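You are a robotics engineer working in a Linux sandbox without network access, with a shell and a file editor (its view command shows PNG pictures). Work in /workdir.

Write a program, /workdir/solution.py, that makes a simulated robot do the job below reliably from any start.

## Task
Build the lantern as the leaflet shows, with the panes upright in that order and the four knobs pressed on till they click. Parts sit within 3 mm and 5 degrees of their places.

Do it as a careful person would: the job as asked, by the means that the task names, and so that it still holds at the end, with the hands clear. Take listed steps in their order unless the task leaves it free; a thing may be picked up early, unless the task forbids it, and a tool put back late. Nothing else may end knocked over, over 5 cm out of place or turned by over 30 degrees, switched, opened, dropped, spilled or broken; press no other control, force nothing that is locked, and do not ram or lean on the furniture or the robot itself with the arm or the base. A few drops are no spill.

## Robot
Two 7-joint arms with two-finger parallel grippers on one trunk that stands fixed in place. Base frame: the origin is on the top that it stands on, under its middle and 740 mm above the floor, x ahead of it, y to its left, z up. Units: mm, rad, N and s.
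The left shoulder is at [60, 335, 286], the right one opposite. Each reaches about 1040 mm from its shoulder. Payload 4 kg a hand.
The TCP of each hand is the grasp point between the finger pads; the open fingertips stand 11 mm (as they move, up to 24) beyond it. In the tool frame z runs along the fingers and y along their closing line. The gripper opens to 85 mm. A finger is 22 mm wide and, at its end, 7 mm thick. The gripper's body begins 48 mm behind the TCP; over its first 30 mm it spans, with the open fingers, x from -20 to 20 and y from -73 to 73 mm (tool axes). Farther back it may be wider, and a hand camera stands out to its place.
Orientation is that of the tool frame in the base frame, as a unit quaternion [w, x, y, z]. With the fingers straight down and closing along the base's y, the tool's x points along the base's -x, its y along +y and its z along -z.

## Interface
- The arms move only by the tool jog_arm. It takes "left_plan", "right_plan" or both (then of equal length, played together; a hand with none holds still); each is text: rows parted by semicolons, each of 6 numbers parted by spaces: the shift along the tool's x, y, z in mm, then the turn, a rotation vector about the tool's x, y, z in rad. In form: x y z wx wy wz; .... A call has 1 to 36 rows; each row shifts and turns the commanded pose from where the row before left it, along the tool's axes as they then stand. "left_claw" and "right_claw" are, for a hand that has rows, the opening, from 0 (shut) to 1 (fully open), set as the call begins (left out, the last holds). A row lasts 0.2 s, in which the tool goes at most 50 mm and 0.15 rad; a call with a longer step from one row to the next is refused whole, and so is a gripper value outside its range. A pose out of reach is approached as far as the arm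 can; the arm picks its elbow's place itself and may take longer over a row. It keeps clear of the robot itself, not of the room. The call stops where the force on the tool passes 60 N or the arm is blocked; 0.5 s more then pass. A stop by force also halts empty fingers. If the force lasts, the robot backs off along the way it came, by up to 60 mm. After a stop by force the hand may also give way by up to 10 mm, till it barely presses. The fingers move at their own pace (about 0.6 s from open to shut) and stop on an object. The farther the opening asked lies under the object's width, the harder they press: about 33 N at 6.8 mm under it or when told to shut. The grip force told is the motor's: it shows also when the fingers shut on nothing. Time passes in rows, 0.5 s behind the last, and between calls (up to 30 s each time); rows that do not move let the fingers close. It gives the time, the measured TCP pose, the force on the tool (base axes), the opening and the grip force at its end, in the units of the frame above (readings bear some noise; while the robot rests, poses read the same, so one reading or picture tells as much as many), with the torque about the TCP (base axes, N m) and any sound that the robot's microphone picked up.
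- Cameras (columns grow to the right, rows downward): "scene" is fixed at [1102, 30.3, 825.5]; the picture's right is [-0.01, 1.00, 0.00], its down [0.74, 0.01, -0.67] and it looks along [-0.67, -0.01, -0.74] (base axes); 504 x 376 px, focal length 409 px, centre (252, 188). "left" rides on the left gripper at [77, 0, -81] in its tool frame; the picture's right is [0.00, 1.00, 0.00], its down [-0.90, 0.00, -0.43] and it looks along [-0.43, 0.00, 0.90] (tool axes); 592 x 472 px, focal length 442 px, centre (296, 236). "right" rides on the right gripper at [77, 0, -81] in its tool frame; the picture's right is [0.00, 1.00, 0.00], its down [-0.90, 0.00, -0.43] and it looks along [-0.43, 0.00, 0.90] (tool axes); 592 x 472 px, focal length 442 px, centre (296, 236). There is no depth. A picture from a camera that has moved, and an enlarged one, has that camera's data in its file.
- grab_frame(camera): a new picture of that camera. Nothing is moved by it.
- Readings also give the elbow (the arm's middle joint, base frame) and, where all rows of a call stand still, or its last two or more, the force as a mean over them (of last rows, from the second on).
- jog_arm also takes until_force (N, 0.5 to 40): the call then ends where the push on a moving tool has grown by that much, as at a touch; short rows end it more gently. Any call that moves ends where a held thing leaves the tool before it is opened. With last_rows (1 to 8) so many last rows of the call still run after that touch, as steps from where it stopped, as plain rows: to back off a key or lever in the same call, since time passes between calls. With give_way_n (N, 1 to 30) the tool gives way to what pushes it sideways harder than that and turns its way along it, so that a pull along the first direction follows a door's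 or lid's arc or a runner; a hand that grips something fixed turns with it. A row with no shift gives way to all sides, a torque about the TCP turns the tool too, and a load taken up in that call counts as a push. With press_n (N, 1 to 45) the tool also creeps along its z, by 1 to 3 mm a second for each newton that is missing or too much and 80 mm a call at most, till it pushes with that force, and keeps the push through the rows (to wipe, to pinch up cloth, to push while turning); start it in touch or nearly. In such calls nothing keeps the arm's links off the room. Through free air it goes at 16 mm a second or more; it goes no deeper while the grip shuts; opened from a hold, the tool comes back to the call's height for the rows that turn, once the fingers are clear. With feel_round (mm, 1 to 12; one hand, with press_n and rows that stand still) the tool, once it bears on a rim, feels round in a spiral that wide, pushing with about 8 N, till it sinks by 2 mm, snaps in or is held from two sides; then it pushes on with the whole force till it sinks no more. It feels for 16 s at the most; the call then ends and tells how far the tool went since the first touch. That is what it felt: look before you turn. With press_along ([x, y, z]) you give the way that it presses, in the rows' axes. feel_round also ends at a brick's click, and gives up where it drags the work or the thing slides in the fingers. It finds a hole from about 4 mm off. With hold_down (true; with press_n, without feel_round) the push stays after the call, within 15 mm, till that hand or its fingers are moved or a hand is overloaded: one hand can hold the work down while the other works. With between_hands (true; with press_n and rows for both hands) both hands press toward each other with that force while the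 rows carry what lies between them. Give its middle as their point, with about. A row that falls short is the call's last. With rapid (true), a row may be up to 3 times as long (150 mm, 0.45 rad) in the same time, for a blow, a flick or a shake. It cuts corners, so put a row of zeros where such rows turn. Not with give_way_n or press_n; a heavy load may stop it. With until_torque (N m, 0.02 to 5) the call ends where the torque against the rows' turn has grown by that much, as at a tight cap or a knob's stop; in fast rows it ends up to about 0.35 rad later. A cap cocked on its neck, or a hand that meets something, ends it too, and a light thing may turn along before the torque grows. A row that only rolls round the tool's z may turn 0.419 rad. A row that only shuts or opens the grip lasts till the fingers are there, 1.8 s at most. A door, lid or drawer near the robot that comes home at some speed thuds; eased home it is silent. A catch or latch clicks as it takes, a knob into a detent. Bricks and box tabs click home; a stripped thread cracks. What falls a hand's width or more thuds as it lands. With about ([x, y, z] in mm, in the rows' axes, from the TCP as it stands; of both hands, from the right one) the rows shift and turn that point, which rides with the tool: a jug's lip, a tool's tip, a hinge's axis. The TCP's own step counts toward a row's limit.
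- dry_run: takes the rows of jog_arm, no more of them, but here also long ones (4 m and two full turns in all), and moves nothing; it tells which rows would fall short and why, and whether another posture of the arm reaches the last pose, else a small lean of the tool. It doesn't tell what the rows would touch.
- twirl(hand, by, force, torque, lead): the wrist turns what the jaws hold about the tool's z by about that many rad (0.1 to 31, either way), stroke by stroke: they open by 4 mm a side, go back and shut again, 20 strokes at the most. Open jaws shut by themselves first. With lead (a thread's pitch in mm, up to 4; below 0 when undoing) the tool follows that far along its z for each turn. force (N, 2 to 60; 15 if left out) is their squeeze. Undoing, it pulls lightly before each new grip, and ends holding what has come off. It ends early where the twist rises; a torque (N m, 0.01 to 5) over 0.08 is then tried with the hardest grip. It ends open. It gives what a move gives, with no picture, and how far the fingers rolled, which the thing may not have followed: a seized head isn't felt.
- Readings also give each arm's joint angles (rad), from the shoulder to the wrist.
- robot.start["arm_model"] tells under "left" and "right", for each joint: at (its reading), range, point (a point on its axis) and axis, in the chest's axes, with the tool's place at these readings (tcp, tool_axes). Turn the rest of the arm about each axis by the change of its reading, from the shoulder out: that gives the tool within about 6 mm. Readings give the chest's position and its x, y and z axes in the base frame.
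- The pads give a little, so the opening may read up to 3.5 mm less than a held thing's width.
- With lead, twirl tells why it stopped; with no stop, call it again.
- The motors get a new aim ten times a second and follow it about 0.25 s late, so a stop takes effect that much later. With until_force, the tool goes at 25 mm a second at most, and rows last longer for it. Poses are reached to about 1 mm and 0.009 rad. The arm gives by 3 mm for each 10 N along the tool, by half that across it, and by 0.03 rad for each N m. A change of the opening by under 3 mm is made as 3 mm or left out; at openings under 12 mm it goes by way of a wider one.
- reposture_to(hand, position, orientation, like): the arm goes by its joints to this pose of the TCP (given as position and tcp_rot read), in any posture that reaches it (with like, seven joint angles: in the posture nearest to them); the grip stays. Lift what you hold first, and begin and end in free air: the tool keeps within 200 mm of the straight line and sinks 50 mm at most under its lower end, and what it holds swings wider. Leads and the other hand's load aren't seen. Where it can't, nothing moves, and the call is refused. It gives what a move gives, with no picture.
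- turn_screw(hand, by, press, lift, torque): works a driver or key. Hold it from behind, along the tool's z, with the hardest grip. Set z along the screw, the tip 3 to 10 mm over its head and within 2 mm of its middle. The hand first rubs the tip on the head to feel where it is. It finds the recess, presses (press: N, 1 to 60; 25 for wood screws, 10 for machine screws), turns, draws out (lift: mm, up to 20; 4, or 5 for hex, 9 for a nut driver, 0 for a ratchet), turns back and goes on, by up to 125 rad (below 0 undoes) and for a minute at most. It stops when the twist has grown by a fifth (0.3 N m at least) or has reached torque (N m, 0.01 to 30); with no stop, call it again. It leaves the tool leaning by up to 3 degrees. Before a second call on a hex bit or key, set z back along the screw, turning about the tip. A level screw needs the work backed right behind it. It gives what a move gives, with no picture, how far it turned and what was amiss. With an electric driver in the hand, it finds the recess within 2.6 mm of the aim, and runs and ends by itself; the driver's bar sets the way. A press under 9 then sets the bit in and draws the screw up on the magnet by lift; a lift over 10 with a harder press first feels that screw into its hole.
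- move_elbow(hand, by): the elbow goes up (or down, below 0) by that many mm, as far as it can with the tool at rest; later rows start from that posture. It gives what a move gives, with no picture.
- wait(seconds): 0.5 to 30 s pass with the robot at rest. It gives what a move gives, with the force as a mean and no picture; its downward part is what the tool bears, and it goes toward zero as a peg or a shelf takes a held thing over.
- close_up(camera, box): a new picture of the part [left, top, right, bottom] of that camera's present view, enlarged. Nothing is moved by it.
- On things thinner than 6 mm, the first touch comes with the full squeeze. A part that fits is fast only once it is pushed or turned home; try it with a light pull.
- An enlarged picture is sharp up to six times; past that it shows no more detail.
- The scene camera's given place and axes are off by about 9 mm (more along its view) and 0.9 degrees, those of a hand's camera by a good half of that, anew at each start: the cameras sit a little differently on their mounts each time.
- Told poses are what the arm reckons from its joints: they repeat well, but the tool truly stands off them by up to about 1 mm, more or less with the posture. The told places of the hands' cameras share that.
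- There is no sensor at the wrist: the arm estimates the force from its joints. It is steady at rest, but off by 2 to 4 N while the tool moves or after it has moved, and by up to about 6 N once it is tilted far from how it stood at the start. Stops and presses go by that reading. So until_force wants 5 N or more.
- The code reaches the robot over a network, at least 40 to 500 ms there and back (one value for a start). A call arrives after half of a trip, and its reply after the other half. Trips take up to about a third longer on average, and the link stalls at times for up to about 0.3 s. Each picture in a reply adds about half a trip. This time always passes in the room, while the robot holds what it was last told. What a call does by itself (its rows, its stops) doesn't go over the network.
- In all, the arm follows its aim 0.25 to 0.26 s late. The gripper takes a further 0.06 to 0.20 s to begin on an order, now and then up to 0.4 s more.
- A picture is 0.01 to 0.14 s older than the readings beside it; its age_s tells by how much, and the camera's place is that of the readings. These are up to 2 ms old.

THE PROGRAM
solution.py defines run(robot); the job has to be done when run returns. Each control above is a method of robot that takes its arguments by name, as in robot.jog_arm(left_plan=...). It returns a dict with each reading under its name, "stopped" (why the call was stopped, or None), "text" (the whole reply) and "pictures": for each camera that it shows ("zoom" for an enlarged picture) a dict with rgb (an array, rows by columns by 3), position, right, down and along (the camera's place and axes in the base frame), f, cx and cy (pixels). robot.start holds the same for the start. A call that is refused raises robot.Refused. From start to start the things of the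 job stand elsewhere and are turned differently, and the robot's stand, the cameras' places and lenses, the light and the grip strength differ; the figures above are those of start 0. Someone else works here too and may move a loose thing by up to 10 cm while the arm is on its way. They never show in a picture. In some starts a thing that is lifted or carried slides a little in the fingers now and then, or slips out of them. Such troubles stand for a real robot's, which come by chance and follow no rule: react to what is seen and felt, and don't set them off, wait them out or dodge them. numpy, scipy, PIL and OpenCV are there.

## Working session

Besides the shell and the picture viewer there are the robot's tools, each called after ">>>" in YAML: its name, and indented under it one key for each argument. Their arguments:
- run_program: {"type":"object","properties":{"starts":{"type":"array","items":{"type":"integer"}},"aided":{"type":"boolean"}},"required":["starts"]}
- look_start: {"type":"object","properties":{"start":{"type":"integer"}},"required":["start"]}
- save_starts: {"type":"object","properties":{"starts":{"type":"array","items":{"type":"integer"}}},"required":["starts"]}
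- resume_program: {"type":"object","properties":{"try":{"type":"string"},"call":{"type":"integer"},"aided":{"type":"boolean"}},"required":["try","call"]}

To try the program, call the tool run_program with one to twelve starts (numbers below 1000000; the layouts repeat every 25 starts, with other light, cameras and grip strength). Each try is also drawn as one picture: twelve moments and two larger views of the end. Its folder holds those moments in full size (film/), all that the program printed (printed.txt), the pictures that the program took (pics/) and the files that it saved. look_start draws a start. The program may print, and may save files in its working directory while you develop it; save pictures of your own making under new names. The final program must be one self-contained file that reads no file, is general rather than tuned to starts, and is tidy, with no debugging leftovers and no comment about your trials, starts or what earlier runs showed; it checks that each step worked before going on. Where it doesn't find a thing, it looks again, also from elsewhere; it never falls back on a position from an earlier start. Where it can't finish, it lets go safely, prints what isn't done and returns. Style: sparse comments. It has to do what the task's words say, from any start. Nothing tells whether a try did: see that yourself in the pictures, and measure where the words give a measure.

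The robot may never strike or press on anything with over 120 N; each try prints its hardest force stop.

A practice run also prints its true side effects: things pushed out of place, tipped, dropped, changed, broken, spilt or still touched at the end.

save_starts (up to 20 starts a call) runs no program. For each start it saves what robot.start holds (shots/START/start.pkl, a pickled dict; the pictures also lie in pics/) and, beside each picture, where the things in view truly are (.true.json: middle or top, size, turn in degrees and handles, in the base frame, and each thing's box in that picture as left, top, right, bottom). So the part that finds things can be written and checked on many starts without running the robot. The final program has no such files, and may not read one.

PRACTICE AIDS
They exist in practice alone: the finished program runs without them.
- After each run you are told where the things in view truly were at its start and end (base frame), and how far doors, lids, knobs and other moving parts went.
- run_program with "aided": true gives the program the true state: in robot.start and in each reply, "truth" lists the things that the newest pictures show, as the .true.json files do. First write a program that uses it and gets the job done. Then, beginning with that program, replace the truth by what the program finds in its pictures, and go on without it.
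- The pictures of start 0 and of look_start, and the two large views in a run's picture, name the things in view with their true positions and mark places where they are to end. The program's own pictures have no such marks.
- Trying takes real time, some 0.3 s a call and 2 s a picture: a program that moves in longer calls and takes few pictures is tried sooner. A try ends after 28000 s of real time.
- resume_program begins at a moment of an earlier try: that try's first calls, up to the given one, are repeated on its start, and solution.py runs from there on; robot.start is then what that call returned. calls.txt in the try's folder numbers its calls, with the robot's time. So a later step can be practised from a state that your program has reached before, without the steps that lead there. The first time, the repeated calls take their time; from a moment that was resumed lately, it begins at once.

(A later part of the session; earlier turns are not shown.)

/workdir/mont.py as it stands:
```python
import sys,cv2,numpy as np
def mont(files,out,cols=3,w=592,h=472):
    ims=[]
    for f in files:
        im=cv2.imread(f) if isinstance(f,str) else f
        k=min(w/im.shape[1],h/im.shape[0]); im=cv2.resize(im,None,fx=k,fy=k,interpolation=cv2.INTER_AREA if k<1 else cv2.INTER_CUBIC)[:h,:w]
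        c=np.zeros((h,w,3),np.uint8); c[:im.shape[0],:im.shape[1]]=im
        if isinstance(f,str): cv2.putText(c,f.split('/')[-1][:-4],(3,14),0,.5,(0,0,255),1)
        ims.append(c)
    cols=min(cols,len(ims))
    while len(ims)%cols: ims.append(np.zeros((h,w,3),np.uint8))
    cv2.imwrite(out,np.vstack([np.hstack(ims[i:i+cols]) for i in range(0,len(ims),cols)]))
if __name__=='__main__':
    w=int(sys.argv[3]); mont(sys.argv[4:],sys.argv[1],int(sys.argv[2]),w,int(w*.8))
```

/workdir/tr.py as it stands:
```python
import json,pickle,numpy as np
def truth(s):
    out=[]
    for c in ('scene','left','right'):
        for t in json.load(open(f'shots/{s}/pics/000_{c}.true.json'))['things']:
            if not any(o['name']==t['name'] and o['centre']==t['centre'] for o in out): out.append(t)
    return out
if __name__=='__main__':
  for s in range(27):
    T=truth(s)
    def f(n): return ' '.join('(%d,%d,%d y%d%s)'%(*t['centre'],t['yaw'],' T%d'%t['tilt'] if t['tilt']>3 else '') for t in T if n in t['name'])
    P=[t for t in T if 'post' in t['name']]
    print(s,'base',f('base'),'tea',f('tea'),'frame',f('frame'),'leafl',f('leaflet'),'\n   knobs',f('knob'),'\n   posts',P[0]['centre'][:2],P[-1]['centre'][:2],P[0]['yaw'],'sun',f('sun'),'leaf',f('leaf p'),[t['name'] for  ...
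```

```bash
cd /workdir && cat src/c_vision.py; cat dev_log.py dev_run.py lg.sh
```

```text
# ---------------------------------------------------------------- seeing

# Hue (degrees) and saturation: no, full, full and no membership; then the least brightness.
COLOURS = {
    'brown': ((-5, 10, 28, 33), (0.06, 0.14, 1, 2), 0.0),
    'tan': ((22, 27, 40, 46), (0.24, 0.34, 1, 2), 0.1),
    'gold': ((33, 39, 62, 80), (0.3, 0.45, 1, 2), 0.12),
    'paper': ((-190, -180, 180, 190), (-1, 0, 0.13, 0.22), 0.6),
    'white': ((-190, -180, 180, 190), (-1, 0, 0.13, 0.22), 0.72),
    'mat': ((140, 155, 190, 200), (0.12, 0.2, 1, 2), 0.12),
    'pink': ((295, 310, 348, 358), (0.1, 0.2, 1, 2), 0.2),
    'yellow': ((40, 45, 62, 70), (0.3, 0.45, 1, 2), 0.25),
    'green': ((85, 100, 138, 150), (0.15, 0.25, 1, 2), 0.18),
    'blue': ((192, 200, 225, 240), (0.25, 0.4, 1, 2), 0.25),
}


class Camera:
    def __init__(self, robot, name):
        self.robot, self.name = robot, name
        self.mount = Pose()  # where it truly sits, relative to its told place
        self.sight = View(robot.start['pictures'][name], self)

    def shoot(self, points=None, border=12.0):
        """A picture, enlarged to the points and a border (mm) round them if any are given."""
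        sight = self.sight
        if points is not None:
            pixels = sight.project(points)
            pad = border * sight.f / norm(points.mean(0) - sight.pose.p)
            low, high = (pixels.min(0) - pad).clip(0, sight.size), (pixels.max(0) + pad).clip(0, sight.size)
            zoom = min(5.0, *(sight.size / np.maximum(high - low, 1)))
            if zoom > 1.15:
                half = sight.size / zoom / 2
                middle = np.clip((low + high) / 2, half, sight.size - half)
                reply = self.robot.close_up(camera=self.name, box=[int(v) for v in np.r_[middle - half, middle + half]])
                return View(reply['pictures']['zoom'], self)
        return View(self.robot.grab_frame(camera=self.name)['pictures'][self.name], self)


class View:
    def __init__(self, picture, camera):
        self.rgb, self.camera, self.f = np.asarray(picture['rgb']), camera, picture['f']
        u, _, vt = np.linalg.svd(np.c_[picture['right'], picture['down'], picture['along']])
        self.told = Pose(picture['position'], u @ vt)
        self.middle = np.array([picture['cx'], picture['cy']]) - 0.5
        self.size = np.array(self.rgb.shape[1::-1])
        self.blockers = []
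        self.maps = {}

    pose = property(lambda self: self.told @ self.camera.mount)

    def without(self, solids):
        view = copy.copy(self)
        view.blockers, view.maps = self.blockers + solids, {}
        return view

    def project(self, points):
        q = self.pose.local(points)
        return self.middle + self.f * q[..., :2] / np.maximum(q[..., 2:], 1.0)

    def rays(self, pixels):
        return np.c_[(pixels - self.middle) / self.f, np.ones(len(pixels))] @ self.pose.R.T

    def shows(self, points, border=2):
        pixels = self.project(points)
        return ((pixels > border) & (pixels < self.size - 1 - border)).all(-1)

    def layer(self, name):
        """The picture in Lab or HSV, its unblocked part, its lines (as doubled angles) or the membership of a colour."""
        if name in self.maps:
            return self.maps[name]
        if name == 'lab':
            out = cv2.cvtColor(self.rgb.astype(np.float32) / 255, cv2.COLOR_RGB2Lab) * np.float32([1, 1.3, 1.3])
        elif name == 'light':
            out = self.layer('lab')[..., 0]
        elif name == 'hsv':
            out = cv2.cvtColor(cv2.GaussianBlur(self.rgb.astype(np.float32) / 255, (0, 0), 0.8), cv2.COLOR_RGB2HSV)
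        elif name == 'open':
            rows, columns = np.mgrid[2:self.size[1]:4, 2:self.size[0]:4]
            far = self.pose.p + 3000 * self.rays(np.c_[columns.ravel(), rows.ravel()])
            free = ndimage.minimum_filter(~hidden(far, self.pose.p, self.blockers).reshape(rows.shape), 3)
            out = cv2.resize(free.astype(np.float32), tuple(map(int, self.size)), interpolation=cv2.INTER_NEAREST)
        elif name == 'lines':
            lab = cv2.GaussianBlur(self.layer('lab'), (0, 0), 0.7)
            slope = ((np.gradient(lab, axis=0) - 1j * np.gradient(lab, axis=1)) ** 2).sum(2)
            out = ndimage.gaussian_filter(slope / (abs(slope) + 25) * self.layer('open'), 1.8)
        elif name == 'board':
            out = self.layer('open') - self.layer('mat')
        elif name == 'stained':
            out = np.max([self.layer(shape.colour) for shape in PANES], axis=0)
        else:
            hues, saturations, dark = COLOURS[name]
            h, s, v = cv2.split(self.layer('hsv'))
            h = (h - np.mean(hues) + 180) % 360 - 180 + np.mean(hues)
            out = (np.interp(h, hues, (0, 1, 1, 0)) * np.interp(s, saturations, (0, 1, 1, 0))
                   * np.interp(v, (dark - 0.08, dark + 0.08), (0, 1))).astype(np.float32) * self.layer('open')
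        self.maps[name] = out
        return out

    def sample(self, points, *names):
        pixels = np.rint(self.project(points)).astype(int)
        shown = ((pixels >= 0) & (pixels < self.size)).all(-1)
        pixels[~shown] = 0
        return [self.layer(name)[pixels[..., 1], pixels[..., 0]] * shown for name in names]

    def probe(self, edges, reach):
        """Looks across each edge for steps in colour: their offsets (mm), their strengths and the way across."""
        pose = self.pose
        points = edges[:, :3]
        across = unit(np.cross(edges[:, 3:], points - pose.p))
        pixels = self.project(points)
        along = unit(self.project(points + 0.1 * edges[:, 3:]) - pixels)
        normal = along[:, ::-1] * (1, -1)
        scale = ((self.project(points + 0.1 * across) - pixels) * normal).sum(1) / 0.1
        span = np.ceil(min(reach * np.median(abs(scale)), 70)) + 4
        steps = np.arange(-span, span + 0.1, 0.5)
        strip = 0
        for side in (-1, 0, 1):
            grid = ((pixels + side * along)[:, None] + steps[:, None] * normal[:, None]).astype(np.float32)
            strip = strip + cv2.remap(self.layer('lab'), grid, None, cv2.INTER_LINEAR, borderMode=cv2.BORDER_REPLICATE)
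        slope = norm(ndimage.gaussian_filter1d(strip / 3, 1.8, axis=1, order=1), axis=2) * 2
        before, here, after = slope[:, :-2], slope[:, 1:-1], slope[:, 2:]
        peaks = here * ((here >= before) & (here > after))
        best = np.argsort(-peaks, axis=1)[:, :5]
        fine = steps[1:-1] + 0.25 * (after - before) / np.maximum(2 * here - before - after, 1e-6)
        height = np.take_along_axis(peaks, best, 1)
        nearby = np.take_along_axis(ndimage.maximum_filter1d(here, 21, axis=1), best, 1)
        strength = height ** 2 / (height ** 2 + 1.5 ** 2) * height / (nearby + 1e-6)
        offsets = np.take_along_axis(fine, best, 1).clip(-span, span) / scale[:, None]
        return offsets, strength, across, 1 / abs(scale)


def visible(things, view, others=()):
    eye = view.pose.p
    edges = np.vstack([moved(t.shape.outline(t.pose.local(eye)), t.pose) for t in things])
    edges = edges[view.shows(edges[:, :3]) & (norm(np.cross(edges[:, 3:], unit(edges[:, :3] - eye)), axis=1) > 0.1)]
    return edges[~hidden(edges[:, :3], eye, solids_of(things) + list(others) + view.blockers)]


def agree(slopes, offsets, strengths, pixel, reach, tries):
    """The small move (in units of doubt) that lays most model edges on picture edges, and the share that it lays there."""
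    def support(moves, width):
        miss = (offsets - (moves @ slopes.T)[..., None]) / np.hypot(width, 0.7 * pixel)[:, None]
        return strengths * np.exp(-0.5 * miss.astype(np.float32) ** 2)

    def merit(moves, width):
        return support(moves, width).max(2).mean(1) - 0.004 * (moves ** 2).sum(1)

    count = slopes.shape[1]
    moves = np.vstack([np.zeros(count), rng.normal(0, 0.8, (tries, count))])
    moves = moves[np.r_[0, np.argsort(-merit(moves, reach / 7))[:min(tries, 8)]]]
    for width in np.geomspace(max(reach / 4, 0.25), 0.15, 8):
        weights = support(moves, width)
        wanted = offsets[np.arange(len(offsets)), weights.argmax(2)]
        weights = weights.max(2) / (width ** 2 + 0.5 * pixel ** 2) / 8
        normal = np.einsum('mn,ni,nj->mij', weights, slopes, slopes) + np.eye(count)
        moves = np.linalg.solve(normal, ((weights * wanted) @ slopes)[..., None])[..., 0]
    best = moves[merit(moves, 0.2).argmax()]
    return best, float(support(best[None], 0.3).max(2).mean())


def fit(things, views, twists, reach, others=(), pivot=None):
    """Moves the things as one until their edges lie on those in the views. Gives the share of edges that match."""
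    share = 0.0
    for part, tries in ((1, 300), (0.4, 0)):
        centre = things[0].centre if pivot is None else pivot
        rows = []
        for view in views:
            edges = visible(things, view, others)
            if len(edges):
                edges = edges[np.linspace(0, len(edges) - 1, min(len(edges), 1200 // len(views))).astype(int)]
                offsets, strengths, across, pixel = view.probe(edges, reach * part)
                rows.append((np.c_[across, np.cross(edges[:, :3] - centre, across)] @ twists.T, offsets, strengths, pixel))
        if sum(len(row[0]) for row in rows) < 12:
            return 0.0
        move, share = agree(*map(np.concatenate, zip(*rows)), reach * part, tries)
        displace(things, Pose(centre).twisted(move @ twists) @ Pose(-centre))
    return share


def level(shift, yaw, lift=0.3):
    return freedom([X * shift, Y * shift, Z * lift], [Z * yaw * DEG])


def loose(shift, angle):
    return freedom(np.eye(3) * shift, np.eye(3) * angle * DEG)


def coverage(points, colour, views):
    """How much of each set of points has the colour, over the views that show it."""
    hits = seen = 0
    for view in views:
        member, shown = view.sample(points, colour, 'open')
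        hits, seen = hits + member.sum(-1), seen + shown.sum(-1)
    return hits / np.maximum(seen, 0.7 * points.shape[-2] * min(len(views), 2))


def likeness(shape, poses, views, count=120):
    """How well the colours and lines of the views speak for the shape in each of the poses."""
    marks = sum(weight * coverage(poses @ points[:count], colour, views) for (colour, weight), points in shape.cues.items())
    edges = shape.edges[::len(shape.edges) // count + 1]
    points, ahead = poses @ edges[:, :3], poses @ (edges[:, :3] + edges[:, 3:])
    for view in views:
        way = unit(view.project(ahead) - view.project(points)) @ (1, -1j)
        marks += (view.sample(points, 'lines')[0] * way ** 2).real.mean(-1) * 1.5 / len(views)
    return marks


def propose(shape, views, rests, allowed, keep, tumble=0.0):
    """Poses in which the shape, resting in one of the given ways, fills a patch of its colour; the likeliest first."""
    def spun(turns, angles):
        return Rotation.from_rotvec(angles).as_matrix() @ turns

    core, n = shape.inside.mean(0), 40000
    places, turns = [np.zeros((0, 3))], [np.zeros((0, 3, 3))]
    for view in views:
        pixels = np.argwhere(view.layer(shape.colour) > 0.5)[:, ::-1]
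        if len(pixels):
            rays = view.rays(rng.choice(pixels, n))
            which = rng.integers(len(rests), size=n)
            R = spun(np.array([r.R for r in rests])[which], np.outer(rng.uniform(-np.pi, np.pi, n), Z))
            arms = np.einsum('nij,nj->ni', R, rng.choice(shape.inside, n))
            drop = np.array([r.p[2] for r in rests])[which] + arms[:, 2] - view.pose.p[2]
            p = view.pose.p + rays * (drop / np.minimum(rays[:, 2], -0.05))[:, None] - arms
            good = np.flatnonzero(allowed(p + R @ core))[:12000 // len(views)]
            places.append(p[good])
            turns.append(R[good])
    places, turns = np.concatenate(places), np.concatenate(turns)
    if not len(places):
        return []
    order = np.argsort(-likeness(shape, Pose(places, turns), views, 50))
    cells = np.floor(np.c_[(places + turns @ core)[:, :2] / max(0.4 * shape.radius, 25), turns[:, :2, 0], turns[:, 2, 2] + 0.5])
    best = order[np.sort(np.unique(cells[order], axis=0, return_index=True)[1])[:20 + 12 * keep]]
    places, turns = places[best], turns[best]
    for size in np.geomspace(0.3, 0.015, 14):
        noise = rng.normal(0, size, (len(places), 16, 6)) * np.linspace(0, 1, 16)[:, None]
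        noise = noise.reshape(-1, 6) * (1, 1, tumble / 8, tumble, tumble, 1.5 + tumble)
        p, R = places.repeat(16, 0), turns.repeat(16, 0)
        Rs = spun(R, noise[:, 3:])
        ps = p + (R - Rs) @ core + noise[:, :3] * shape.radius * 0.6
        marks = likeness(shape, Pose(ps, Rs), views).reshape(-1, 16)
        best = 16 * np.arange(len(places)) + marks.argmax(1)
        places, turns = ps[best], Rs[best]
    found = []
    for k in np.argsort(-marks.max(1)):
        pose = Pose(places[k], turns[k])
        if marks[k].max() > 0.1 and all(norm(pose @ core - other.pose @ core) > 17 for other in found):
            found.append(Thing(shape, pose))
    return found[:keep]


def filled(thing, views, others=()):
    """The share of the thing's unhidden body that has its colour."""
    hits = seen = 0
    for view in views:
        points = thing.pose @ thing.shape.inside
        member, shown = view.sample(points[~hidden(points, view.pose.p, others)], thing.shape.colour, 'open')
        hits, seen = hits + member.sum(), seen + shown.sum()
    return hits / max(seen, 20)


def grooved(post, views, others):
    """How well dark stripes on the post's faces, and their lack, agree with where its grooves should be."""
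    strips = np.array([[(8.1, y, z) for z in range(8, 96, 4)] for y in (0, -4.8, 4.8)])
    total = 0.0
    for view, (quarter, sign) in itertools.product(views, zip(QUARTERS, (1, 1, -1, -1))):
        face = post.pose @ quarter
        light, shown = view.sample(face @ strips, 'light', 'open')
        clear = shown.all(0) & ~hidden(face @ strips[0], view.pose.p, others)
        if between(face.x, view.pose.p - post.centre) < 81 * DEG and clear.sum() > 6:
            darker = np.median(1 - light[0, clear] / (light[1:, clear].min(0) + 1))
            total += sign * np.clip(darker - 0.13, -0.08, 0.08)
    return total


def locate(things, view, others=()):
    """Fits copies of the things to a view whose camera may sit well off its told place. Gives them and the match."""
    best = (things, 0.0)
    for scatter in (0, 5, 5, 8, 8, 8, 12, 12, 12, 12, 16, 16):
        trial = copies(things, Pose(rng.normal(0, scatter, 3)))
        fit(trial, [view], level(6, 2, 7), 14, others)
        fit(trial, [view], loose(2, 0.5), 4, others)
        best = max(best, (trial, fit(trial, [view], loose(1, 0.5), 2, others)), key=lambda result: result[1])
        if best[1] > 0.65:
            break
    return best


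def calibrate(camera, things, views, others=()):
    """Finds the camera's mount from views of things that stood still. Gives the mismatch (mm) of each view."""
    first = things[0].pose
    seen = []
    for view in views:
        trial, share = locate(things, view, others)
        if share > 0.45:
            edges = visible(trial, view, others)[:, :3]
            seen.append((view, trial[0].pose.local(edges), view.project(edges)))
    if len(seen) < 4:
        return None

    def misses(x):
        camera.mount = Pose().twisted(x[:6])
        pose = first.twisted(np.r_[x[6:8], -first.p[2], 0, 0, x[8]])
        return pose, [(v.project(pose @ p) - pixels).ravel() * norm(v.pose.p - pose.p) / v.f / len(p) ** 0.5
                      for v, p, pixels in seen]

    doubt = np.r_[[5] * 3, [0.01] * 3, 50, 50, 1]
    x = least_squares(lambda x: np.concatenate(misses(x)[1] + [0.1 * x / doubt]), np.zeros(9), x_scale=doubt).x
    pose, left = misses(x)
    displace(things, pose @ first.inv())
    return np.array([norm(miss) for miss in left])


def align(view, things, shift, angle, others=()):
    """Corrects the place of the view's camera so that it sees the things where they are known to be."""
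    eye, trial = view.pose, copies(things)
    reach = 2.5 * angle * DEG * norm(eye.p - things[0].centre)
    share = fit(trial, [view], freedom(turns=eye.R.T * angle * DEG), reach, others, eye.p)
    if shift:
        share = fit(trial, [view], loose(shift, shift / 20), 2 * shift, others)
    if share > 0.3:
        view.camera.mount = view.told.inv() @ things[0].pose @ trial[0].pose.inv() @ eye
    return share > 0.3
import pickle, time
np.set_printoptions(suppress=True, linewidth=200, precision=2)
_views = []
_LOG = open('log.txt', 'w')
_state = {'truth': None, 'calls': 0, 't': 0}
def note(*a):
    print('[c%d t%.0f v%d]' % (_state['calls'], _state['t'], len(_views) - 1), *a, file=_LOG, flush=True)
def _keep(view, extra=None):
    P = view.told
    pic = dict(position=P.p, right=P.x, down=P.y, along=P.z, f=view.f, cx=view.middle[0] + .5, cy=view.middle[1] + .5)
    pickle.dump(dict(pic=pic, png=cv2.imencode('.png', view.rgb)[1], cam=view.camera.name, mount=(view.camera.mount.p, view.camera.mount.R), truth=_state['truth'], extra=extra,
                     blockers=[(s.kind, s.pose.p, s.pose.R, s.half) for s in view.blockers]), open('view%03d.pkl' % len(_views), 'wb'))
    view.number = len(_views)
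    _views.append(0)
def desc(t): return 'None' if t is None else '%s c%s yaw%.1f lean%.1f/%.0f'%(t.shape.name,t.centre.round(1),bearing(t.pose.x)/DEG,t.lean/DEG,bearing(t.pose.z)/DEG)
def hook(owner, name, after):
    f = owner[name] if isinstance(owner, dict) else getattr(owner, name)
    def g(*a, **k):
        r = f(*a, **k); after(r, *a, **k); return r
    owner.__setitem__(name, g) if isinstance(owner, dict) else setattr(owner, name, g)
def _world():
    b = _state['bench']
    return dict(things=[(t.shape.name, t.pose.p, t.pose.R, t in b.built, t is b.arm.load) for t in b.things], tool=(b.arm.tool.p, b.arm.tool.R), width=b.arm.width, call=_state['calls'])
hook(Bench, '__init__', lambda r, b, *a: _state.update(bench=b))
hook(Arm, 'look', lambda v, *a, **k: _keep(v, _world()))
hook(Bench, 'overview', lambda v, *a, **k: _keep(v, _world()))
hook(globals(), 'likeliest', lambda r, g, v, o: g and g[0].shape is not LEAFLET and note('  likeliest', len(g), desc(r[0]), round(r[1], 2), r[0] and round(filled(r[0], v, o), 2)))
hook(globals(), 'calibrate', lambda r, c, t, *a: note('  calibrate', r, c.mount.p, rotvec(c.mount.R) / DEG, desc(t[0])))
hook(globals(), 'align', lambda r, v, *a: r or note('  align failed'))
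hook(Bench, 'add_leaflet', lambda r, b, v: note('leaflet', len(v), desc(r)))
hook(Bench, 'straighten', lambda r, b, t: r and note('STRAIGHTENED', t))
hook(Bench, 'inspect', lambda r, b, t, *a, **k: note('inspect', r, desc(t)))
hook(Bench, 'sightings', lambda r, *a, **k: note('sightings', [desc(t) for t in r[:4]]))
hook(Arm, 'travel', lambda r, a, g, *x, **k: r or note('  no way to', a.chain.polar(g)))
hook(Trouble, '__init__', lambda r, e, *a: note('TROUBLE', *a))
class Spy:
    def __init__(s, robot): s.r = robot; s.start = robot.start; s.Refused = robot.Refused
    def __getattr__(s, n):
        def call(**k):
            _state['calls'] += 1
            r = getattr(s.r, n)(**k)
            _state['t'] = r.get('t', _state['t'])
            if r.get('truth'): _state['truth'] = r['truth']
            odd = [l for l in r['text'].split('\n') if not l.startswith(('t:', 'left_', 'right_', 'chest', 'left joints', 'right joints', 'taken', 'every row', 'stops so far')) and 'of its own' not in l]
            if odd or r['stopped']: note('   ', n, str(r['stopped']).replace('the force on the tool changed by as much as was asked; the commanded pose now lies on the row\'s line, as far along as the tool got', 'touch'), [o[:230] for o in odd if str(r['stopped']) not in o])
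            return r
        return call
def _off(part, t):
    d = t.inv() @ part.pose
    return d.p, rotvec(d.R) / DEG
hook(Planner, 'grasp', lambda r, p, *a: note('plan', p.part.shape.name, r[0].name, 'tilt', round(between(r[1].hand.z, -Z) / DEG), r[1].exact, r[1].hand.p, r[3], r[0].chain.polar(r[2]), 'cpu', round(time.process_time())))
hook(Builder, 'take', lambda r, b, p: note('took', desc(p), 'width', b.arm.width, b.arm.reply[b.arm.name + '_finger_force']))
hook(Builder, 'gauge', lambda r, b, v: note('  gauge', len(v), round(r, 2), (b.arm.grip @ b.grasp.hand) @ (Z * 12) - Z * 12, rotvec((b.arm.grip @ b.grasp.hand).R) / DEG))
_line_up = Builder.line_up
def line_up(b, p, t, d):
    note('  off', *_off(p, t), 'drift', b.arm.drifts[-1], len(b.arm.drifts)); return _line_up(b, p, t, d)
Builder.line_up = line_up
hook(Builder, 'watch', lambda r, b, p, g: g and note('  watch', len(r), desc(g[0]), [round(fit(copies(g), [v], level(.01, .01, .01), 1, b.others(*g)), 2) for v in r]))
hook(Builder, 'lower', lambda r, b, p, t, d: note('  lower', r, *_off(p, t)))
hook(Builder, 'press', lambda r, b, *a: note('PRESSED', b.all_clicked()))
hook(Builder, 'put', lambda r, b, p: note('PUT', r, desc(p), *_off(p, min(b.seats(p.shape), key=lambda s: apart(s, p.pose)))))
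hook(Arm, 'jog', lambda r, a, p, w=None, **k: 'press_n' in k and note('  pressed', k['press_n'], a.tool.p, a.reply[a.name + '_wrist_force'], a.width))
hook(Arm, 'travel', lambda r, a, g, *x, **k: r and apart(a.tool, g) > 4 and note('  arrived off', a.tool.p - g.p, twist_between(a.tool, g)))
def _save(r, b, *a):
    S = dict(things=[(t.shape.name, t.pose.p, t.pose.R) for t in b.things], built=[b.things.index(t) for t in b.built], boards=[b.things.index(t) for t in b.boards], arm=b.arms.index(b.arm),
             arms=[(a.camera.mount.p, a.camera.mount.R, a.calibrated, a.offsets, a.aim.p, a.aim.R, {k: v for k, v in a.reply.items() if k != 'pictures'}) for a in b.arms], scene=(b.scene.mount.p, b.scene.mount.R), picture=b.picture.rgb,
             start=b.arm.robot.start, calls=_state['calls'])
    pickle.dump(S, open('state%04d.pkl' % _state['calls'], 'wb')); note('STATE', len(b.built))
hook(Builder, 'mount', _save); hook(Bench, 'survey', _save)
_run = run
def run(robot):
    robot = Spy(robot)
    if RESUME:
        S = pickle.loads(RESUME); robot.start = S['start']; _state['calls'] = S['calls']
        def survey(b):
            names = {s.name: s for s in STEPS + [BASE, LEAFLET, POST_BOARD, PANE_BOARD]}
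            b.things = [Thing(names[n], Pose(p, R)) for n, p, R in S['things']]
            b.built, b.boards, b.arm, b.unknown = [b.things[k] for k in S['built']], [b.things[k] for k in S['boards']], b.arms[S['arm']], 0
            for a, (p, R, c, o, ap, aR, reply) in zip(b.arms, S['arms']):
                a.camera.mount, a.calibrated, a.offsets, a.aim = Pose(p, R), c, o, Pose(ap, aR); a.read(reply); a.clicks = 0
            b.arm.clicks = max(0, sum(t.shape is KNOB for t in b.built) - 1)
            b.scene.mount = Pose(*S['scene']); b.picture = b.scene.sight.without([]); b.picture.rgb = S['picture']
        Builder.survey, Builder.unfold = survey, lambda b: None
    try: _run(robot)
    except Exception:
        import traceback; note(traceback.format_exc()); print(traceback.format_exc()[-700:])
    note('END cpu', time.process_time())
def _follows(ok, a, path, solids):
    q = a.joints
    for pose in path * bool(ok): q = a.chain.solve(q, pose)
    a.foreseen = q
hook(Arm, 'follows', _follows)
def _elbow(r, a, g, *x, **k):
    if r:
        d = norm(a.chain.forward(a.foreseen)[1][3] - a.chain.forward(a.joints)[1][3])
        if d > 30: note('  elbow off', round(d), a.foreseen, a.joints)
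hook(Arm, 'travel', _elbow)
#!/bin/bash
# lg.sh run start : main events
grep 'plan\|PUT\|TROUBLE\|PRESSED\|heard\|inspect False\|lower False\|END\|Error\|stopped.*[^h] \[' /workdir/runs/$(printf %03d $1)_start$2/log.txt | cut -c1-${3:-150}
```

```bash
cd /workdir && ls runs/ && ls runs/020_start9 runs/020_start9/film && cut -c1-220 runs/020_start9/log.txt | head -120
```

```text
003_start0
004_start0
007_start2
008_start0
009_start0
010_start0
011_start0
012_start13
012_start17
012_start22
012_start24
012_start6
012_start9
013_start24
014_start4
014_start5
015_start4
016_start1
016_start18
016_start5
016_start7
016_start8
016_start9
017_start1
017_start18
017_start22
017_start24
017_start8
017_start9
018_start1
019_start1
020_start1
020_start22
020_start24
020_start8
020_start9
runs/020_start9:
calls.txt
film
film.png
log.txt
pics
printed.txt
solution.py
state0043.pkl
view000.pkl
view001.pkl
view002.pkl
view003.pkl
view004.pkl
view005.pkl
view006.pkl
view007.pkl
view008.pkl
view009.pkl
view010.pkl
view011.pkl
view012.pkl
view013.pkl
view014.pkl
view015.pkl
view016.pkl
view017.pkl
view018.pkl
view019.pkl
view020.pkl
view021.pkl
view022.pkl
view023.pkl
view024.pkl
view025.pkl
view026.pkl
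view027.pkl
view028.pkl
view029.pkl
view030.pkl

runs/020_start9/film:
00_0s.png
01_20s.png
02_32s.png
03_57s.png
04_73s.png
05_93s.png
06_112s.png
07_142s.png
08_159s.png
09_188s.png
10_211s.png
11_247s.png
[c7 t20 v0] sightings ['base c[ 481.5 -188.2    9.7] yaw70.0 lean0.0/0', 'base c[ 852.4 -273.7    9.7] yaw86.7 lean0.0/0']
[c10 t25 v1] inspect True base c[ 478.  -189.     9.7] yaw160.8 lean0.0/0
[c10 t25 v1] sightings ['leaflet c[470.9  34.4 132.4] yaw4.2 lean62.0/-86', 'leaflet c[423.4 -91.1 132.4] yaw-39.9 lean62.0/-130', 'leaflet c[405.  -83.  132.4] yaw-37.4 lean62.0/-127', 'leaflet c[ 501.7 -177.2  132.4] y
[c10 t25 v1] leaflet 1 leaflet c[470.3  35.9 133.5] yaw2.7 lean62.0/-87
[c13 t32 v2] sightings ['leaflet c[484.9  22.6 132.4] yaw1.1 lean62.0/-89', 'leaflet c[411.6  27.4 132.4] yaw-2.9 lean62.0/-93', 'leaflet c[589.5  41.7 132.4] yaw1.7 lean62.0/-88', 'leaflet c[386.   51.1 132.4] yaw-9.9 l
[c13 t32 v2] leaflet 2 leaflet c[476.2  21.7 132.6] yaw1.6 lean62.0/-88
[c31 t60 v8]   calibrate [0.17 0.23 0.15 0.12 0.11 0.14] [-5.54 -1.73  6.46] [-0.37 -0.44  0.38] base c[ 479.  -179.9    9.7] yaw160.2 lean0.0/0
[c31 t60 v8]   calibrate [0.18 0.23 0.15 0.12 0.11 0.13] [-5.54 -1.73  6.46] [-0.37 -0.44  0.38] base c[ 479.  -179.9    9.7] yaw160.2 lean0.0/0
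[c31 t60 v8] sightings ['leaflet c[476.7  29.2 132.4] yaw0.3 lean62.0/-90', 'leaflet c[502.2  27.  132.4] yaw-9.5 lean62.0/-99', 'leaflet c[413.8  38.1 132.4] yaw-3.6 lean62.0/-94', 'leaflet c[382.6  36.4 132.4] yaw-2.4 
[c31 t60 v8] leaflet 2 leaflet c[481.6  28.4 135.4] yaw1.2 lean62.0/-89
[c31 t60 v8] sightings ['pane rack c[ 758.  -224.7   54. ] yaw-16.3 lean0.0/0', 'pane rack c[ 635.  -126.7   54. ] yaw161.6 lean0.0/0']
[c37 t73 v10]   likeliest 3 pane rack c[ 755.9 -224.2   55.2] yaw-16.2 lean0.0/0 0.65 0.64
[c37 t73 v10]   likeliest 2 pane rack c[ 755.9 -224.2   55.2] yaw-16.2 lean0.0/0 0.65 0.64
[c37 t73 v10] inspect True pane rack c[ 755.9 -224.2   55.2] yaw-16.2 lean0.0/0
[c37 t73 v10] sightings ['frame c[ 848.8 -267.4   14. ] yaw85.7 lean0.0/0']
[c37 t73 v10] sightings ['post rack c[ 251.3 -213.5   66.4] yaw1.9 lean0.0/0', 'post rack c[ 246.9 -209.3   66.4] yaw-33.1 lean0.0/0']
[c43 t87 v12]   likeliest 3 post rack c[ 250.3 -209.3   65.7] yaw0.1 lean0.0/0 0.76 0.82
[c43 t87 v12]   likeliest 2 post rack c[ 250.3 -209.3   65.7] yaw0.1 lean0.0/0 0.76 0.82
[c43 t87 v12] inspect True post rack c[ 250.3 -209.3   65.7] yaw0.1 lean0.0/0
[c43 t87 v12] sightings ['tealight c[506.5 804.6  15.3] yaw-3.8 lean140.0/-94']
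[c43 t87 v12] sightings ['knob c[ 262.1 -198.7   20.3] yaw-86.3 lean140.0/-176', 'knob c[ 212.4 -200.    27.3] yaw-110.7 lean140.0/159', 'knob c[ 196.6 -261.1   27.3] yaw-111.4 lean140.0/159', 'knob c[ 129.6 -150.7   20.
[c43 t87 v12] STATE 1
[c47 t104 v12]   arrived off [ 3.07 -0.58 -1.33] 0.0070207582199987
[c63 t124 v18]   calibrate [0.13 0.11 0.3  0.24 0.19 0.3 ] [-3.36 -0.9   1.97] [ 0.07  0.24 -0.18] base c[ 478.3 -180.3    9.7] yaw160.2 lean0.0/0
[c63 t124 v18]   calibrate [0.13 0.11 0.3  0.24 0.19 0.3 ] [-3.37 -0.91  1.97] [ 0.06  0.24 -0.18] base c[ 478.3 -180.3    9.7] yaw160.2 lean0.0/0
[c63 t124 v18]   no way to [652.66   0.81 145.6    0.     0.     1.75]
[c63 t124 v18]   no way to [648.09   0.81 145.6    0.     0.     0.88]
[c70 t140 v20]   likeliest 1 tealight c[506.1 803.6  14.8] yaw-6.5 lean142.3/-101 0.19 0.0
[c70 t140 v20]   likeliest 3 tealight c[507.5 811.8  24.2] yaw-5.5 lean32.4/81 0.19 0.0
[c70 t140 v20]   likeliest 3 tealight c[507.6 805.2  16. ] yaw-5.0 lean146.9/-97 0.19 0.0
[c70 t140 v20]   likeliest 3 tealight c[507.8 806.7  18.1] yaw-4.3 lean150.1/-94 0.2 0.0
[c70 t140 v20] inspect False tealight c[506.5 804.6  15.3] yaw-3.8 lean140.0/-94
[c70 t140 v20] sightings []
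[c76 t149 v22] sightings ['tealight c[488.8 897.1  34.3] yaw-0.5 lean90.0/-91', 'tealight c[536.1 955.3  23.6] yaw177.3 lean45.0/87']
[c82 t156 v24]   likeliest 3 tealight c[496.1 939.2  23.3] yaw159.1 lean55.3/90 0.38 0.09
[c82 t156 v24]   likeliest 3 tealight c[495.9 927.4  15.4] yaw159.1 lean124.7/-90 0.39 0.12
[c82 t156 v24]   likeliest 3 tealight c[495.9 927.4  15.4] yaw159.1 lean124.7/-90 0.39 0.12
[c82 t156 v24]   likeliest 3 tealight c[495.9 927.4  15.4] yaw159.1 lean124.7/-90 0.39 0.12
[c82 t156 v24] inspect False tealight c[488.8 897.1  34.3] yaw-0.5 lean90.0/-91
[c88 t165 v26]   likeliest 1 tealight c[536.2 953.5  23.4] yaw179.6 lean39.3/93 0.19 0.0
[c88 t165 v26]   likeliest 3 tealight c[535.  944.9  15. ] yaw179.2 lean141.4/-88 0.2 0.0
[c88 t165 v26]   likeliest 3 tealight c[534.8 945.4  16. ] yaw-179.0 lean143.2/-83 0.21 0.0
[c88 t165 v26]   likeliest 3 tealight c[534.8 945.5  16.4] yaw-178.8 lean143.0/-82 0.22 0.0
[c88 t165 v26] inspect False tealight c[536.1 955.3  23.6] yaw177.3 lean45.0/87
[c89 t165 v27] sightings ['tealight c[ 457.  -275.4   39.6] yaw71.1 lean45.0/-19', 'tealight c[517.1 767.9  31.3] yaw-23.9 lean140.0/-114']
[c96 t183 v29]   likeliest 2 tealight c[ 440.5 -264.8   24.2] yaw11.8 lean43.2/-7 0.55 0.98
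[c96 t183 v29]   likeliest 3 tealight c[ 430.8 -263.6   13.9] yaw11.8 lean136.7/173 0.69 0.99
[c96 t183 v29]   likeliest 3 tealight c[ 430.8 -263.6   13.9] yaw11.8 lean136.7/173 0.69 0.99
[c96 t183 v29] inspect True tealight c[ 430.8 -263.6   13.9] yaw11.8 lean136.7/173
[c96 t183 v29] plan tealight left tilt 120 True [-13.32   0.     3.31] 51 [663.35  -1.14  31.56   0.28  -0.1    1.06] cpu 38
[c105 t202 v30] took tealight c[ 430.6 -263.2   44.6] yaw-2.0 lean136.5/173 width 36.4 2.7
[c105 t202 v30]   no way to [698.89  -1.01  59.9   -0.01  -0.26  -0.04]
[c105 t202 v30]   no way to [450.    0.5 400.    0.    0.    0. ]
[c108 t211 v30] STRAIGHTENED 0.6
[c108 t211 v30]   no way to [698.89  -1.01  59.9   -0.01  -0.26  -0.04]
[c108 t211 v30] TROUBLE the left arm found no free way
[c108 t211 v30]   no way to [710.83  -1.07  59.9    0.14  -0.22   0.55]
[c108 t211 v30] TROUBLE the left arm found no free way
[c108 t211 v30]   no way to [700.94  -0.9   59.9   -0.04  -0.26  -0.14]
[c108 t211 v30] TROUBLE the left arm found no free way
[c108 t211 v30]   no way to [698.89  -1.01  59.9   -0.01  -0.26  -0.04]
[c108 t211 v30] TROUBLE the left arm found no free way
[c108 t211 v30]   no way to [700.94  -0.9   59.9   -0.04  -0.26  -0.14]
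[c108 t211 v30] TROUBLE the left arm found no free way
[c108 t211 v30]   no way to [710.83  -1.07  59.9    0.14  -0.22   0.55]
[c108 t211 v30] TROUBLE the left arm found no free way
[c108 t211 v30]   no way to [700.94  -0.9   59.9   -0.04  -0.26  -0.14]
[c108 t211 v30] TROUBLE the left arm found no free way
[c108 t211 v30]   no way to [710.83  -1.07  59.9    0.14  -0.22   0.55]
[c108 t211 v30] TROUBLE the left arm found no free way
[c108 t211 v30]   no way to [698.89  -1.01  59.9   -0.01  -0.26  -0.04]
[c108 t211 v30] TROUBLE the left arm found no free way
[c108 t211 v30]   no way to [700.94  -0.9   59.9   -0.04  -0.26  -0.14]
[c108 t211 v30] TROUBLE the left arm found no free way
[c108 t211 v30]   no way to [710.83  -1.07  59.9    0.14  -0.22   0.55]
[c108 t211 v30] TROUBLE the left arm found no free way
[c108 t211 v30]   no way to [698.89  -1.01  59.9   -0.01  -0.26  -0.04]
[c108 t211 v30] TROUBLE the left arm found no free way
[c108 t211 v30]   no way to [700.94  -0.9   59.9   -0.04  -0.26  -0.14]
[c108 t211 v30] TROUBLE the left arm found no free way
[c108 t211 v30]   no way to [710.83  -1.07  59.9    0.14  -0.22   0.55]
[c108 t211 v30] TROUBLE the left arm found no free way
[c108 t211 v30] TROUBLE the left arm found no free way
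[c112 t239 v30]     jog_arm None ['heard: thud, thud']
[c116 t247 v30] END cpu 47.058844045
```

View /workdir/runs/020_start9/film.png

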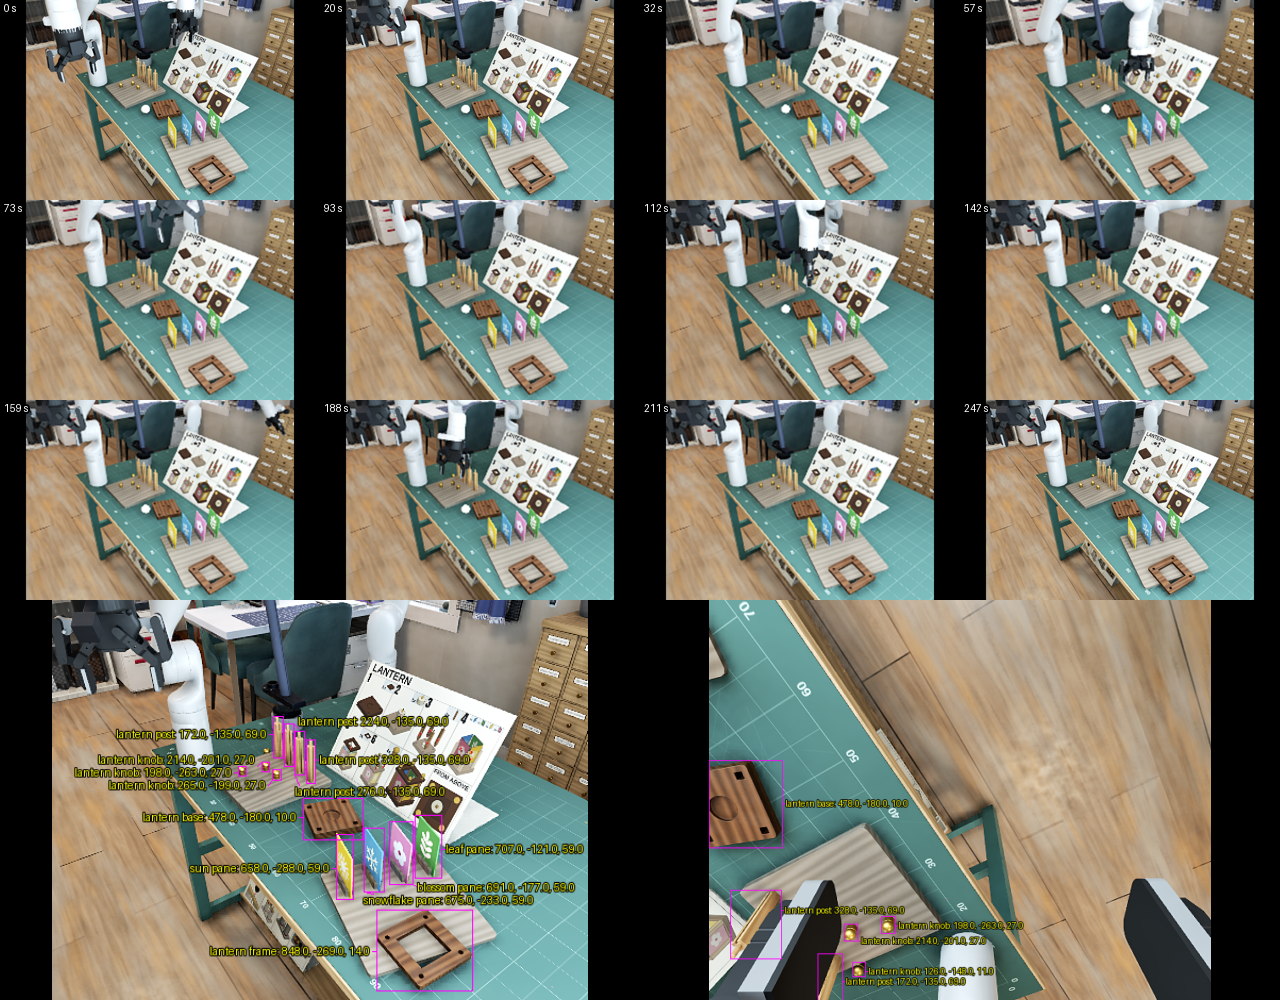

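```bash
cd /workdir && cat sim.py core.py show.py
```

```text
# kinematic offline simulation with perfect vision:  sim.py starts... [drop=P] [seed=N] [v]
from core import *
from tr import truth
import time,core
G=core.__dict__
opt=dict(a.split('=') for a in sys.argv[1:] if '=' in a); VERB='v' in sys.argv
class Kin(FakeRobot):
    def __init__(s,start):
        super().__init__(start); s.t=0; s.A={}
        for n in ('left','right'):
            c=Chain(s.start['arm_model'][n],Pose(s.start['chest position'],np.array(s.start['chest axes']).T)); q=np.array(s.start[n+'_joint angles'])
            w,x,y,z=s.start[n+'_tcp_rot']
            s.A[n]=dict(c=c,q=q,aim=Pose(s.start[n+'_position'],Rotation.from_quat([x,y,z,w]).as_matrix()),w=85,f=0)
            s.start['pictures'][n].update(s.pic(n))
        s.held=0
    def pic(s,n):
        if n=='scene': return s.start['pictures'][n]
        P=s.A[n]['aim']@LENS; return dict(s.start['pictures'][n],position=P.p,right=P.x,down=P.y,along=P.z)
    def reply(s,text=''):
        r=dict(stopped=None,text=text,t=s.t)
        for n,a in s.A.items():
            x,y,z,w=Rotation.from_matrix(a['aim'].R).as_quat()
            r.update({n+'_tcp_rot':[w,x,y,z],n+'_position':a['aim'].p,n+'_width':a['w'],n+'_finger_force':a['f'],n+'_joint angles':a['q']})
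        return r
    def play(s,k):
        n='left' if 'left_plan' in k else 'right'; a=s.A[n]; aim,q,ok=a['aim'],a['q'],True
        for row in k[n+'_plan'].split(';'):
            v=np.array(row.split(),float); aim=aim@Pose(v[:3],turn(v[3:])); q2=a['c'].solve(q,aim)
            if q2 is None: ok=False
            else: q=q2
        return n,a,aim,q,ok
    def dry_run(s,**k): s.t+=.3; return s.reply('' if s.play(k)[4] else 'fall short')
    def jog_arm(s,**k):
        n,a,aim,q,ok=s.play(k); a.update(aim=aim,q=q); s.t+=.8+.2*k[n+'_plan'].count(';')
        for row in k[n+'_plan'].split(';'):
            v=np.array(row.split(),float); assert norm(v[:3])<=50 and norm(v[3:])<=.15,v
        if not ok: log('SHORT',a['c'].polar(aim),q)
        if n+'_claw' in k: w=k[n+'_claw']*85; a['w']=max(w,s.held); a['f']=30*(w<s.held); s.held*=w<s.held
        return s.reply()
    def reposture_to(s,hand,position,orientation,like):
        w,x,y,z=orientation; s.A[hand].update(aim=Pose(position,Rotation.from_quat([x,y,z,w]).as_matrix()),q=np.array(like)); s.t+=7; return s.reply()
    def grab_frame(s,camera): return dict(pictures={camera:s.pic(camera)})
    def close_up(s,camera,box): return dict(pictures={'zoom':s.pic(camera)})
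EV=[]
def log(*a):
    EV.append(a[0])
    if VERB: print('   ',*a,flush=True)
def rest(shape,xy,R,others):
    t=Thing(shape,Pose(flat((*xy[:2],0))-flat(R@shape.centre)+Z*200,R))
    for _ in range(60): t.pose=t.pose.shifted(-Z*gaps(t.pose@shape.hull,others,300).min())
    return t
def layout(s,r):
    T=truth(s); g=lambda n:[t for t in T if t['name'].endswith(n)]; P=lambda t,z=0:standing(flat(t['centre'])+Z*z,t['yaw']*DEG)
    base=Thing(BASE,P(g('base')[0])); posts=[Thing(POST,P(t,16)) for t in g('post')]
    pb=Thing(POST_BOARD,Pose(flat(np.mean([p.pose.p for p in posts],0)),posts[0].pose.R)@Pose(-Y*75))
    panes=[Thing(p,P(g(p.name)[0],9)) for p in PANES]
    qb=Thing(PANE_BOARD,Pose(flat(np.mean([p.pose.p for p in panes],0)),panes[0].pose.R)@Pose(X*75))
    L=P(g('leaflet')[0]) if g('leaflet') else pb.pose@Pose((225,263,0))
    W=[base,Thing(LEAFLET,L@Pose(-Y*93)@LEAFLET_REST),qb,pb,Thing(FRAME,P(g('frame')[0],9))]+posts+panes
    K=g('knob')
    while len(K)<4: K.append(dict(centre=pb.pose@(-80+50*len(K),-90,0),tilt=0))
    for sh,ts in ((TEALIGHT,g('tealight')),(KNOB,K)):
        for t in ts: W.append(rest(sh,t['centre'],turn(Z*r.uniform(0,7))@turn(Y*t['tilt']*DEG),pb.solids))
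    return W
def settle(b,part,lean_only=False):
    sh=part.shape; lean=part.lean/DEG
    if sh in (TEALIGHT,KNOB):
        new=(0 if lean<55 else 136) if sh is TEALIGHT else (0 if lean<25 else 86 if lean<120 else 150)
        part.pose=rest(sh,part.centre,turn(Z*bearing(part.pose.z))@turn(Y*new*DEG),solids_of(b.boards)).pose
def drop(b,part,r):
    sh=part.shape
    for _ in range(500):
        xy=part.centre+r.uniform()*(b.built[0].centre-part.centre)+r.normal(0,60,3); yaw=turn(Z*r.uniform(0,7))
        R=yaw@{TEALIGHT:tilted(r.choice([0,136])),KNOB:tilted(r.choice([0,86,86,150])),POST:tilted(90)@QUARTERS[r.integers(4)],FRAME:Pose()}.get(sh,tilted(90)@QUARTERS[1]).R
        t=rest(sh,xy,R,b.others(part))
        low=(t.pose@sh.hull)[:,2].min()
        if low<17 and gaps(flat(t.centre)[None]+Z*low,b.others(part))[0]<2 and gaps(t.pose@sh.hull+Z*5,b.trunk()).min()>1 and t.centre[0]>30: part.pose=t.pose; return
def simulate(s,seed,pdrop):
    r=np.random.default_rng(seed*100+s); R=Kin(s); b=Builder(R); del EV[:]; b.plans=[]; b.r=r; b.pdrop=pdrop
    b.picture=b.scene.sight.without([x for a in b.arms for x in a.solids()])
    b.unfold(); b.things=layout(s,r); b.built=b.things[:1]; b.boards=b.things[2:4]
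    t0=time.time()
    try:
        if not b.glance(b.things[1].centre): log('NOGLANCE')
        b.unknown=0; b.calibrate(); b.build(); b.leave(); res='ok'
    except Trouble as e: res='FAIL at %d: %s'%(len(b.built),e)
    from collections import Counter
    print(s,res,'t%.0f cpu%.0f maxplan%.1f'%(R.t,time.time()-t0,max(b.plans)),'takes',len(b.plans),dict(Counter(e for e in EV if e not in('plan','put'))),flush=True)
    return b
G['fit']=lambda *a,**k:.8; G['align']=lambda *a,**k:True; G['calibrate']=lambda c,t,v,o:np.zeros(len(v))
def inspect(b,thing,ways=None,border=25):
    n=3 if thing.shape in (KNOB,POST) else 2; v=b.views_of(thing,n,border)
    if len(v)<n: log('FEWVIEWS',desc(thing),len(v))
    return True
Bench.inspect=inspect
def wrapm(c,n,f):
    o=getattr(c,n); setattr(c,n,lambda *a,**k:f(o,*a,**k))
def close_on(o,a,width,gently): a.robot.held=0; a.set_width(width+6); a.robot.held=width; a.set_width(0)
wrapm(Arm,'close_on',close_on)
def plan(o,p,*a):
    t=time.time()
    try: r=o(p,*a)
    finally: B[0].plans.append(time.time()-t)
    log('plan',desc(p.part),r[0].name,'tilt',round(between(r[1].hand.z,-Z)/DEG),r[1].exact,r[1].hand.p,r[3],r[0].chain.polar(r[2]),'%.1fs'%(time.time()-t)); return r
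wrapm(Planner,'grasp',plan); B=[None]
wrapm(Builder,'__init__',lambda o,b,r:(o(b,r),B.__setitem__(0,b))[0])
def put(o,b,p):
    if b.r.uniform()<b.pdrop:
        b.arm.release(85); b.go(b.home(b.arm)); drop(b,p,b.r); raise Trouble('drop '+p.shape.name.split()[-1])
    r=o(b,p); log('put',r,desc(p),b.arm.chain.polar(b.arm.tool))
    if not r: settle(b,p)
    return r
wrapm(Builder,'put',put)
def lower(b,part,target,depth): b.arm.glide(b.arm.tool.shifted(target.p-part.pose.p-Z*SLACK*(not depth))); return True
Builder.lower=lower
def jog(o,a,poses,width=None,**k):
    r=o(a,poses,width,**k); a.clicks+='press_n' in k
    return 'touch' if a.width==0 and k.get('until_force')==7 else r
wrapm(Arm,'jog',jog)
wrapm(Trouble,'__init__',lambda o,e,m:(o(e,m),log(m.replace('the ','').replace('does not sit in its place','stop')))[0])
wrapm(Bench,'straighten',lambda o,b,t:(lambda q,r:(r and log('str%.1f'%t,q),r)[1])(b.arm.joints,o(b,t)))
wrapm(Arm,'travel',lambda o,a,g,*x,**k:o(a,g,*x,**k) or log('noway',a.name,a.chain.polar(a.aim),a.chain.polar(g)))
if __name__=='__main__':
    for s in [int(a) for a in sys.argv[1:] if a.isdigit()]: simulate(s,int(opt.get('seed',0)),float(opt.get('drop',0)))
import glob,pickle,sys
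for _f in sorted(glob.glob('/workdir/src/*.py')): exec(compile(open(_f).read(),_f,'exec'))
np.set_printoptions(suppress=True,linewidth=200,precision=2)
from mont import mont
class Cam0(Camera):
    def __init__(s,name): s.name=name; s.mount=Pose()
def load_view(f,cams):
    d=pickle.load(open(f,'rb')); cam=cams.setdefault(d['cam'],Cam0(d['cam']))
    d['pic']['rgb']=cv2.imdecode(d['png'],1)
    v=View(d['pic'],cam); v.blockers=[Solid(k,Pose(p,R),h) for k,p,R,h in d['blockers']]; v.info=d; v.mount=Pose(*d['mount']); return v
def load_run(n,start=None,which=None):
    run=glob.glob('/workdir/runs/%03d_*%s'%(n,'' if start is None else 'start%d'%start))[0]; cams={}
    V=[load_view(f,cams) for f in (sorted(glob.glob(run+'/view*.pkl')) if which is None else [run+'/view%03d.pkl'%i for i in which])]
    for v in V: v.camera.mount=v.mount
    return V
def draw(v,things,others=(),k=1,im=None,col=(0,0,255)):
    if im is None: im=cv2.resize(v.rgb[:,:,::-1],None,fx=k,fy=k,interpolation=cv2.INTER_CUBIC)
    if things:
        for u in v.project(visible(things,v,others)[:,:3]): cv2.circle(im,tuple(np.round(((u+.5)*k-.5)*16).astype(int)),12,col,-1,cv2.LINE_AA,4)
    return im
def desc(t): return '%s c%s yaw%.1f lean%.1f'%(t.shape.name,t.centre.round(1),bearing(t.pose.x)/DEG,t.lean/DEG)
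def truths(V):
    out=[]
    for v in V:
        for t in v.info['truth'] or []:
            if not any(o['name']==t['name'] and o['centre']==t['centre'] for o in out): out.append(t)
    return out
def cal12(s):
    V=load_run(12,s); T=truths(V); t=[t for t in T if 'base' in t['name']][0]
    b=Thing(BASE,standing(flat(t['centre']),t['yaw']*DEG))
    for _ in range(2): calibrate(V[1].camera,[b],V[7:12])
    return V,T,b
SHAPES={s.name:s for s in [BASE,POST,FRAME,TEALIGHT,KNOB,POST_BOARD,PANE_BOARD,POST_RACK,PANE_RACK,LEAFLET]+PANES}
def world(v):
    out=[]
    for n,p,R,built,held in v.info['extra']['things']:
        t=Thing(SHAPES[n],Pose(p,R)); t.built=built; t.held=held; out.append(t)
    return out
class FakeRobot:
    class Refused(Exception): pass
    def __init__(s,start): s.start=pickle.load(open('/workdir/shots/%d/start.pkl'%start,'rb'))
def builder(n,s,i,shot=None):
    v=load_run(n,s,[i])[0]; b=Builder(FakeRobot(s%25 if shot is None else shot)); b.things=world(v); b.built=[t for t in b.things if t.built]; b.built.sort(key=lambda t:t.shape is not BASE)
    b.boards=[t for t in b.things if t.shape in (PANE_BOARD,POST_BOARD)]; b.unknown=0; b.picture=load_run(n,s,[0])[0]
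    for a in b.arms: a.aim=a.tool=b.home(a); a.joints=a.chain.posture(a.tool)
    return b
# show.py run start cols width views... (view[:worldview]; 'n-' = no overlay)
from core import *
n,s,cols,w=map(int,sys.argv[1:5]); ims=[]
for a in sys.argv[5:]:
    i=int(a.rstrip('-').split(':')[0]); v=load_run(n,s,[i])[0]
    j=int(a.split(':')[1]) if ':' in a else i
    u=load_run(n,s,[j])[0]
    if u.camera.name==v.camera.name: v.camera.mount=u.mount
    im=draw(v,[] if a.endswith('-') else world(u),k=max(1,w/v.size[0])); cv2.putText(im,a,(3,16),0,.6,(255,0,255),2); ims.append(im)
mont(ims,'v/a.png',cols,w,int(w*.8))
```

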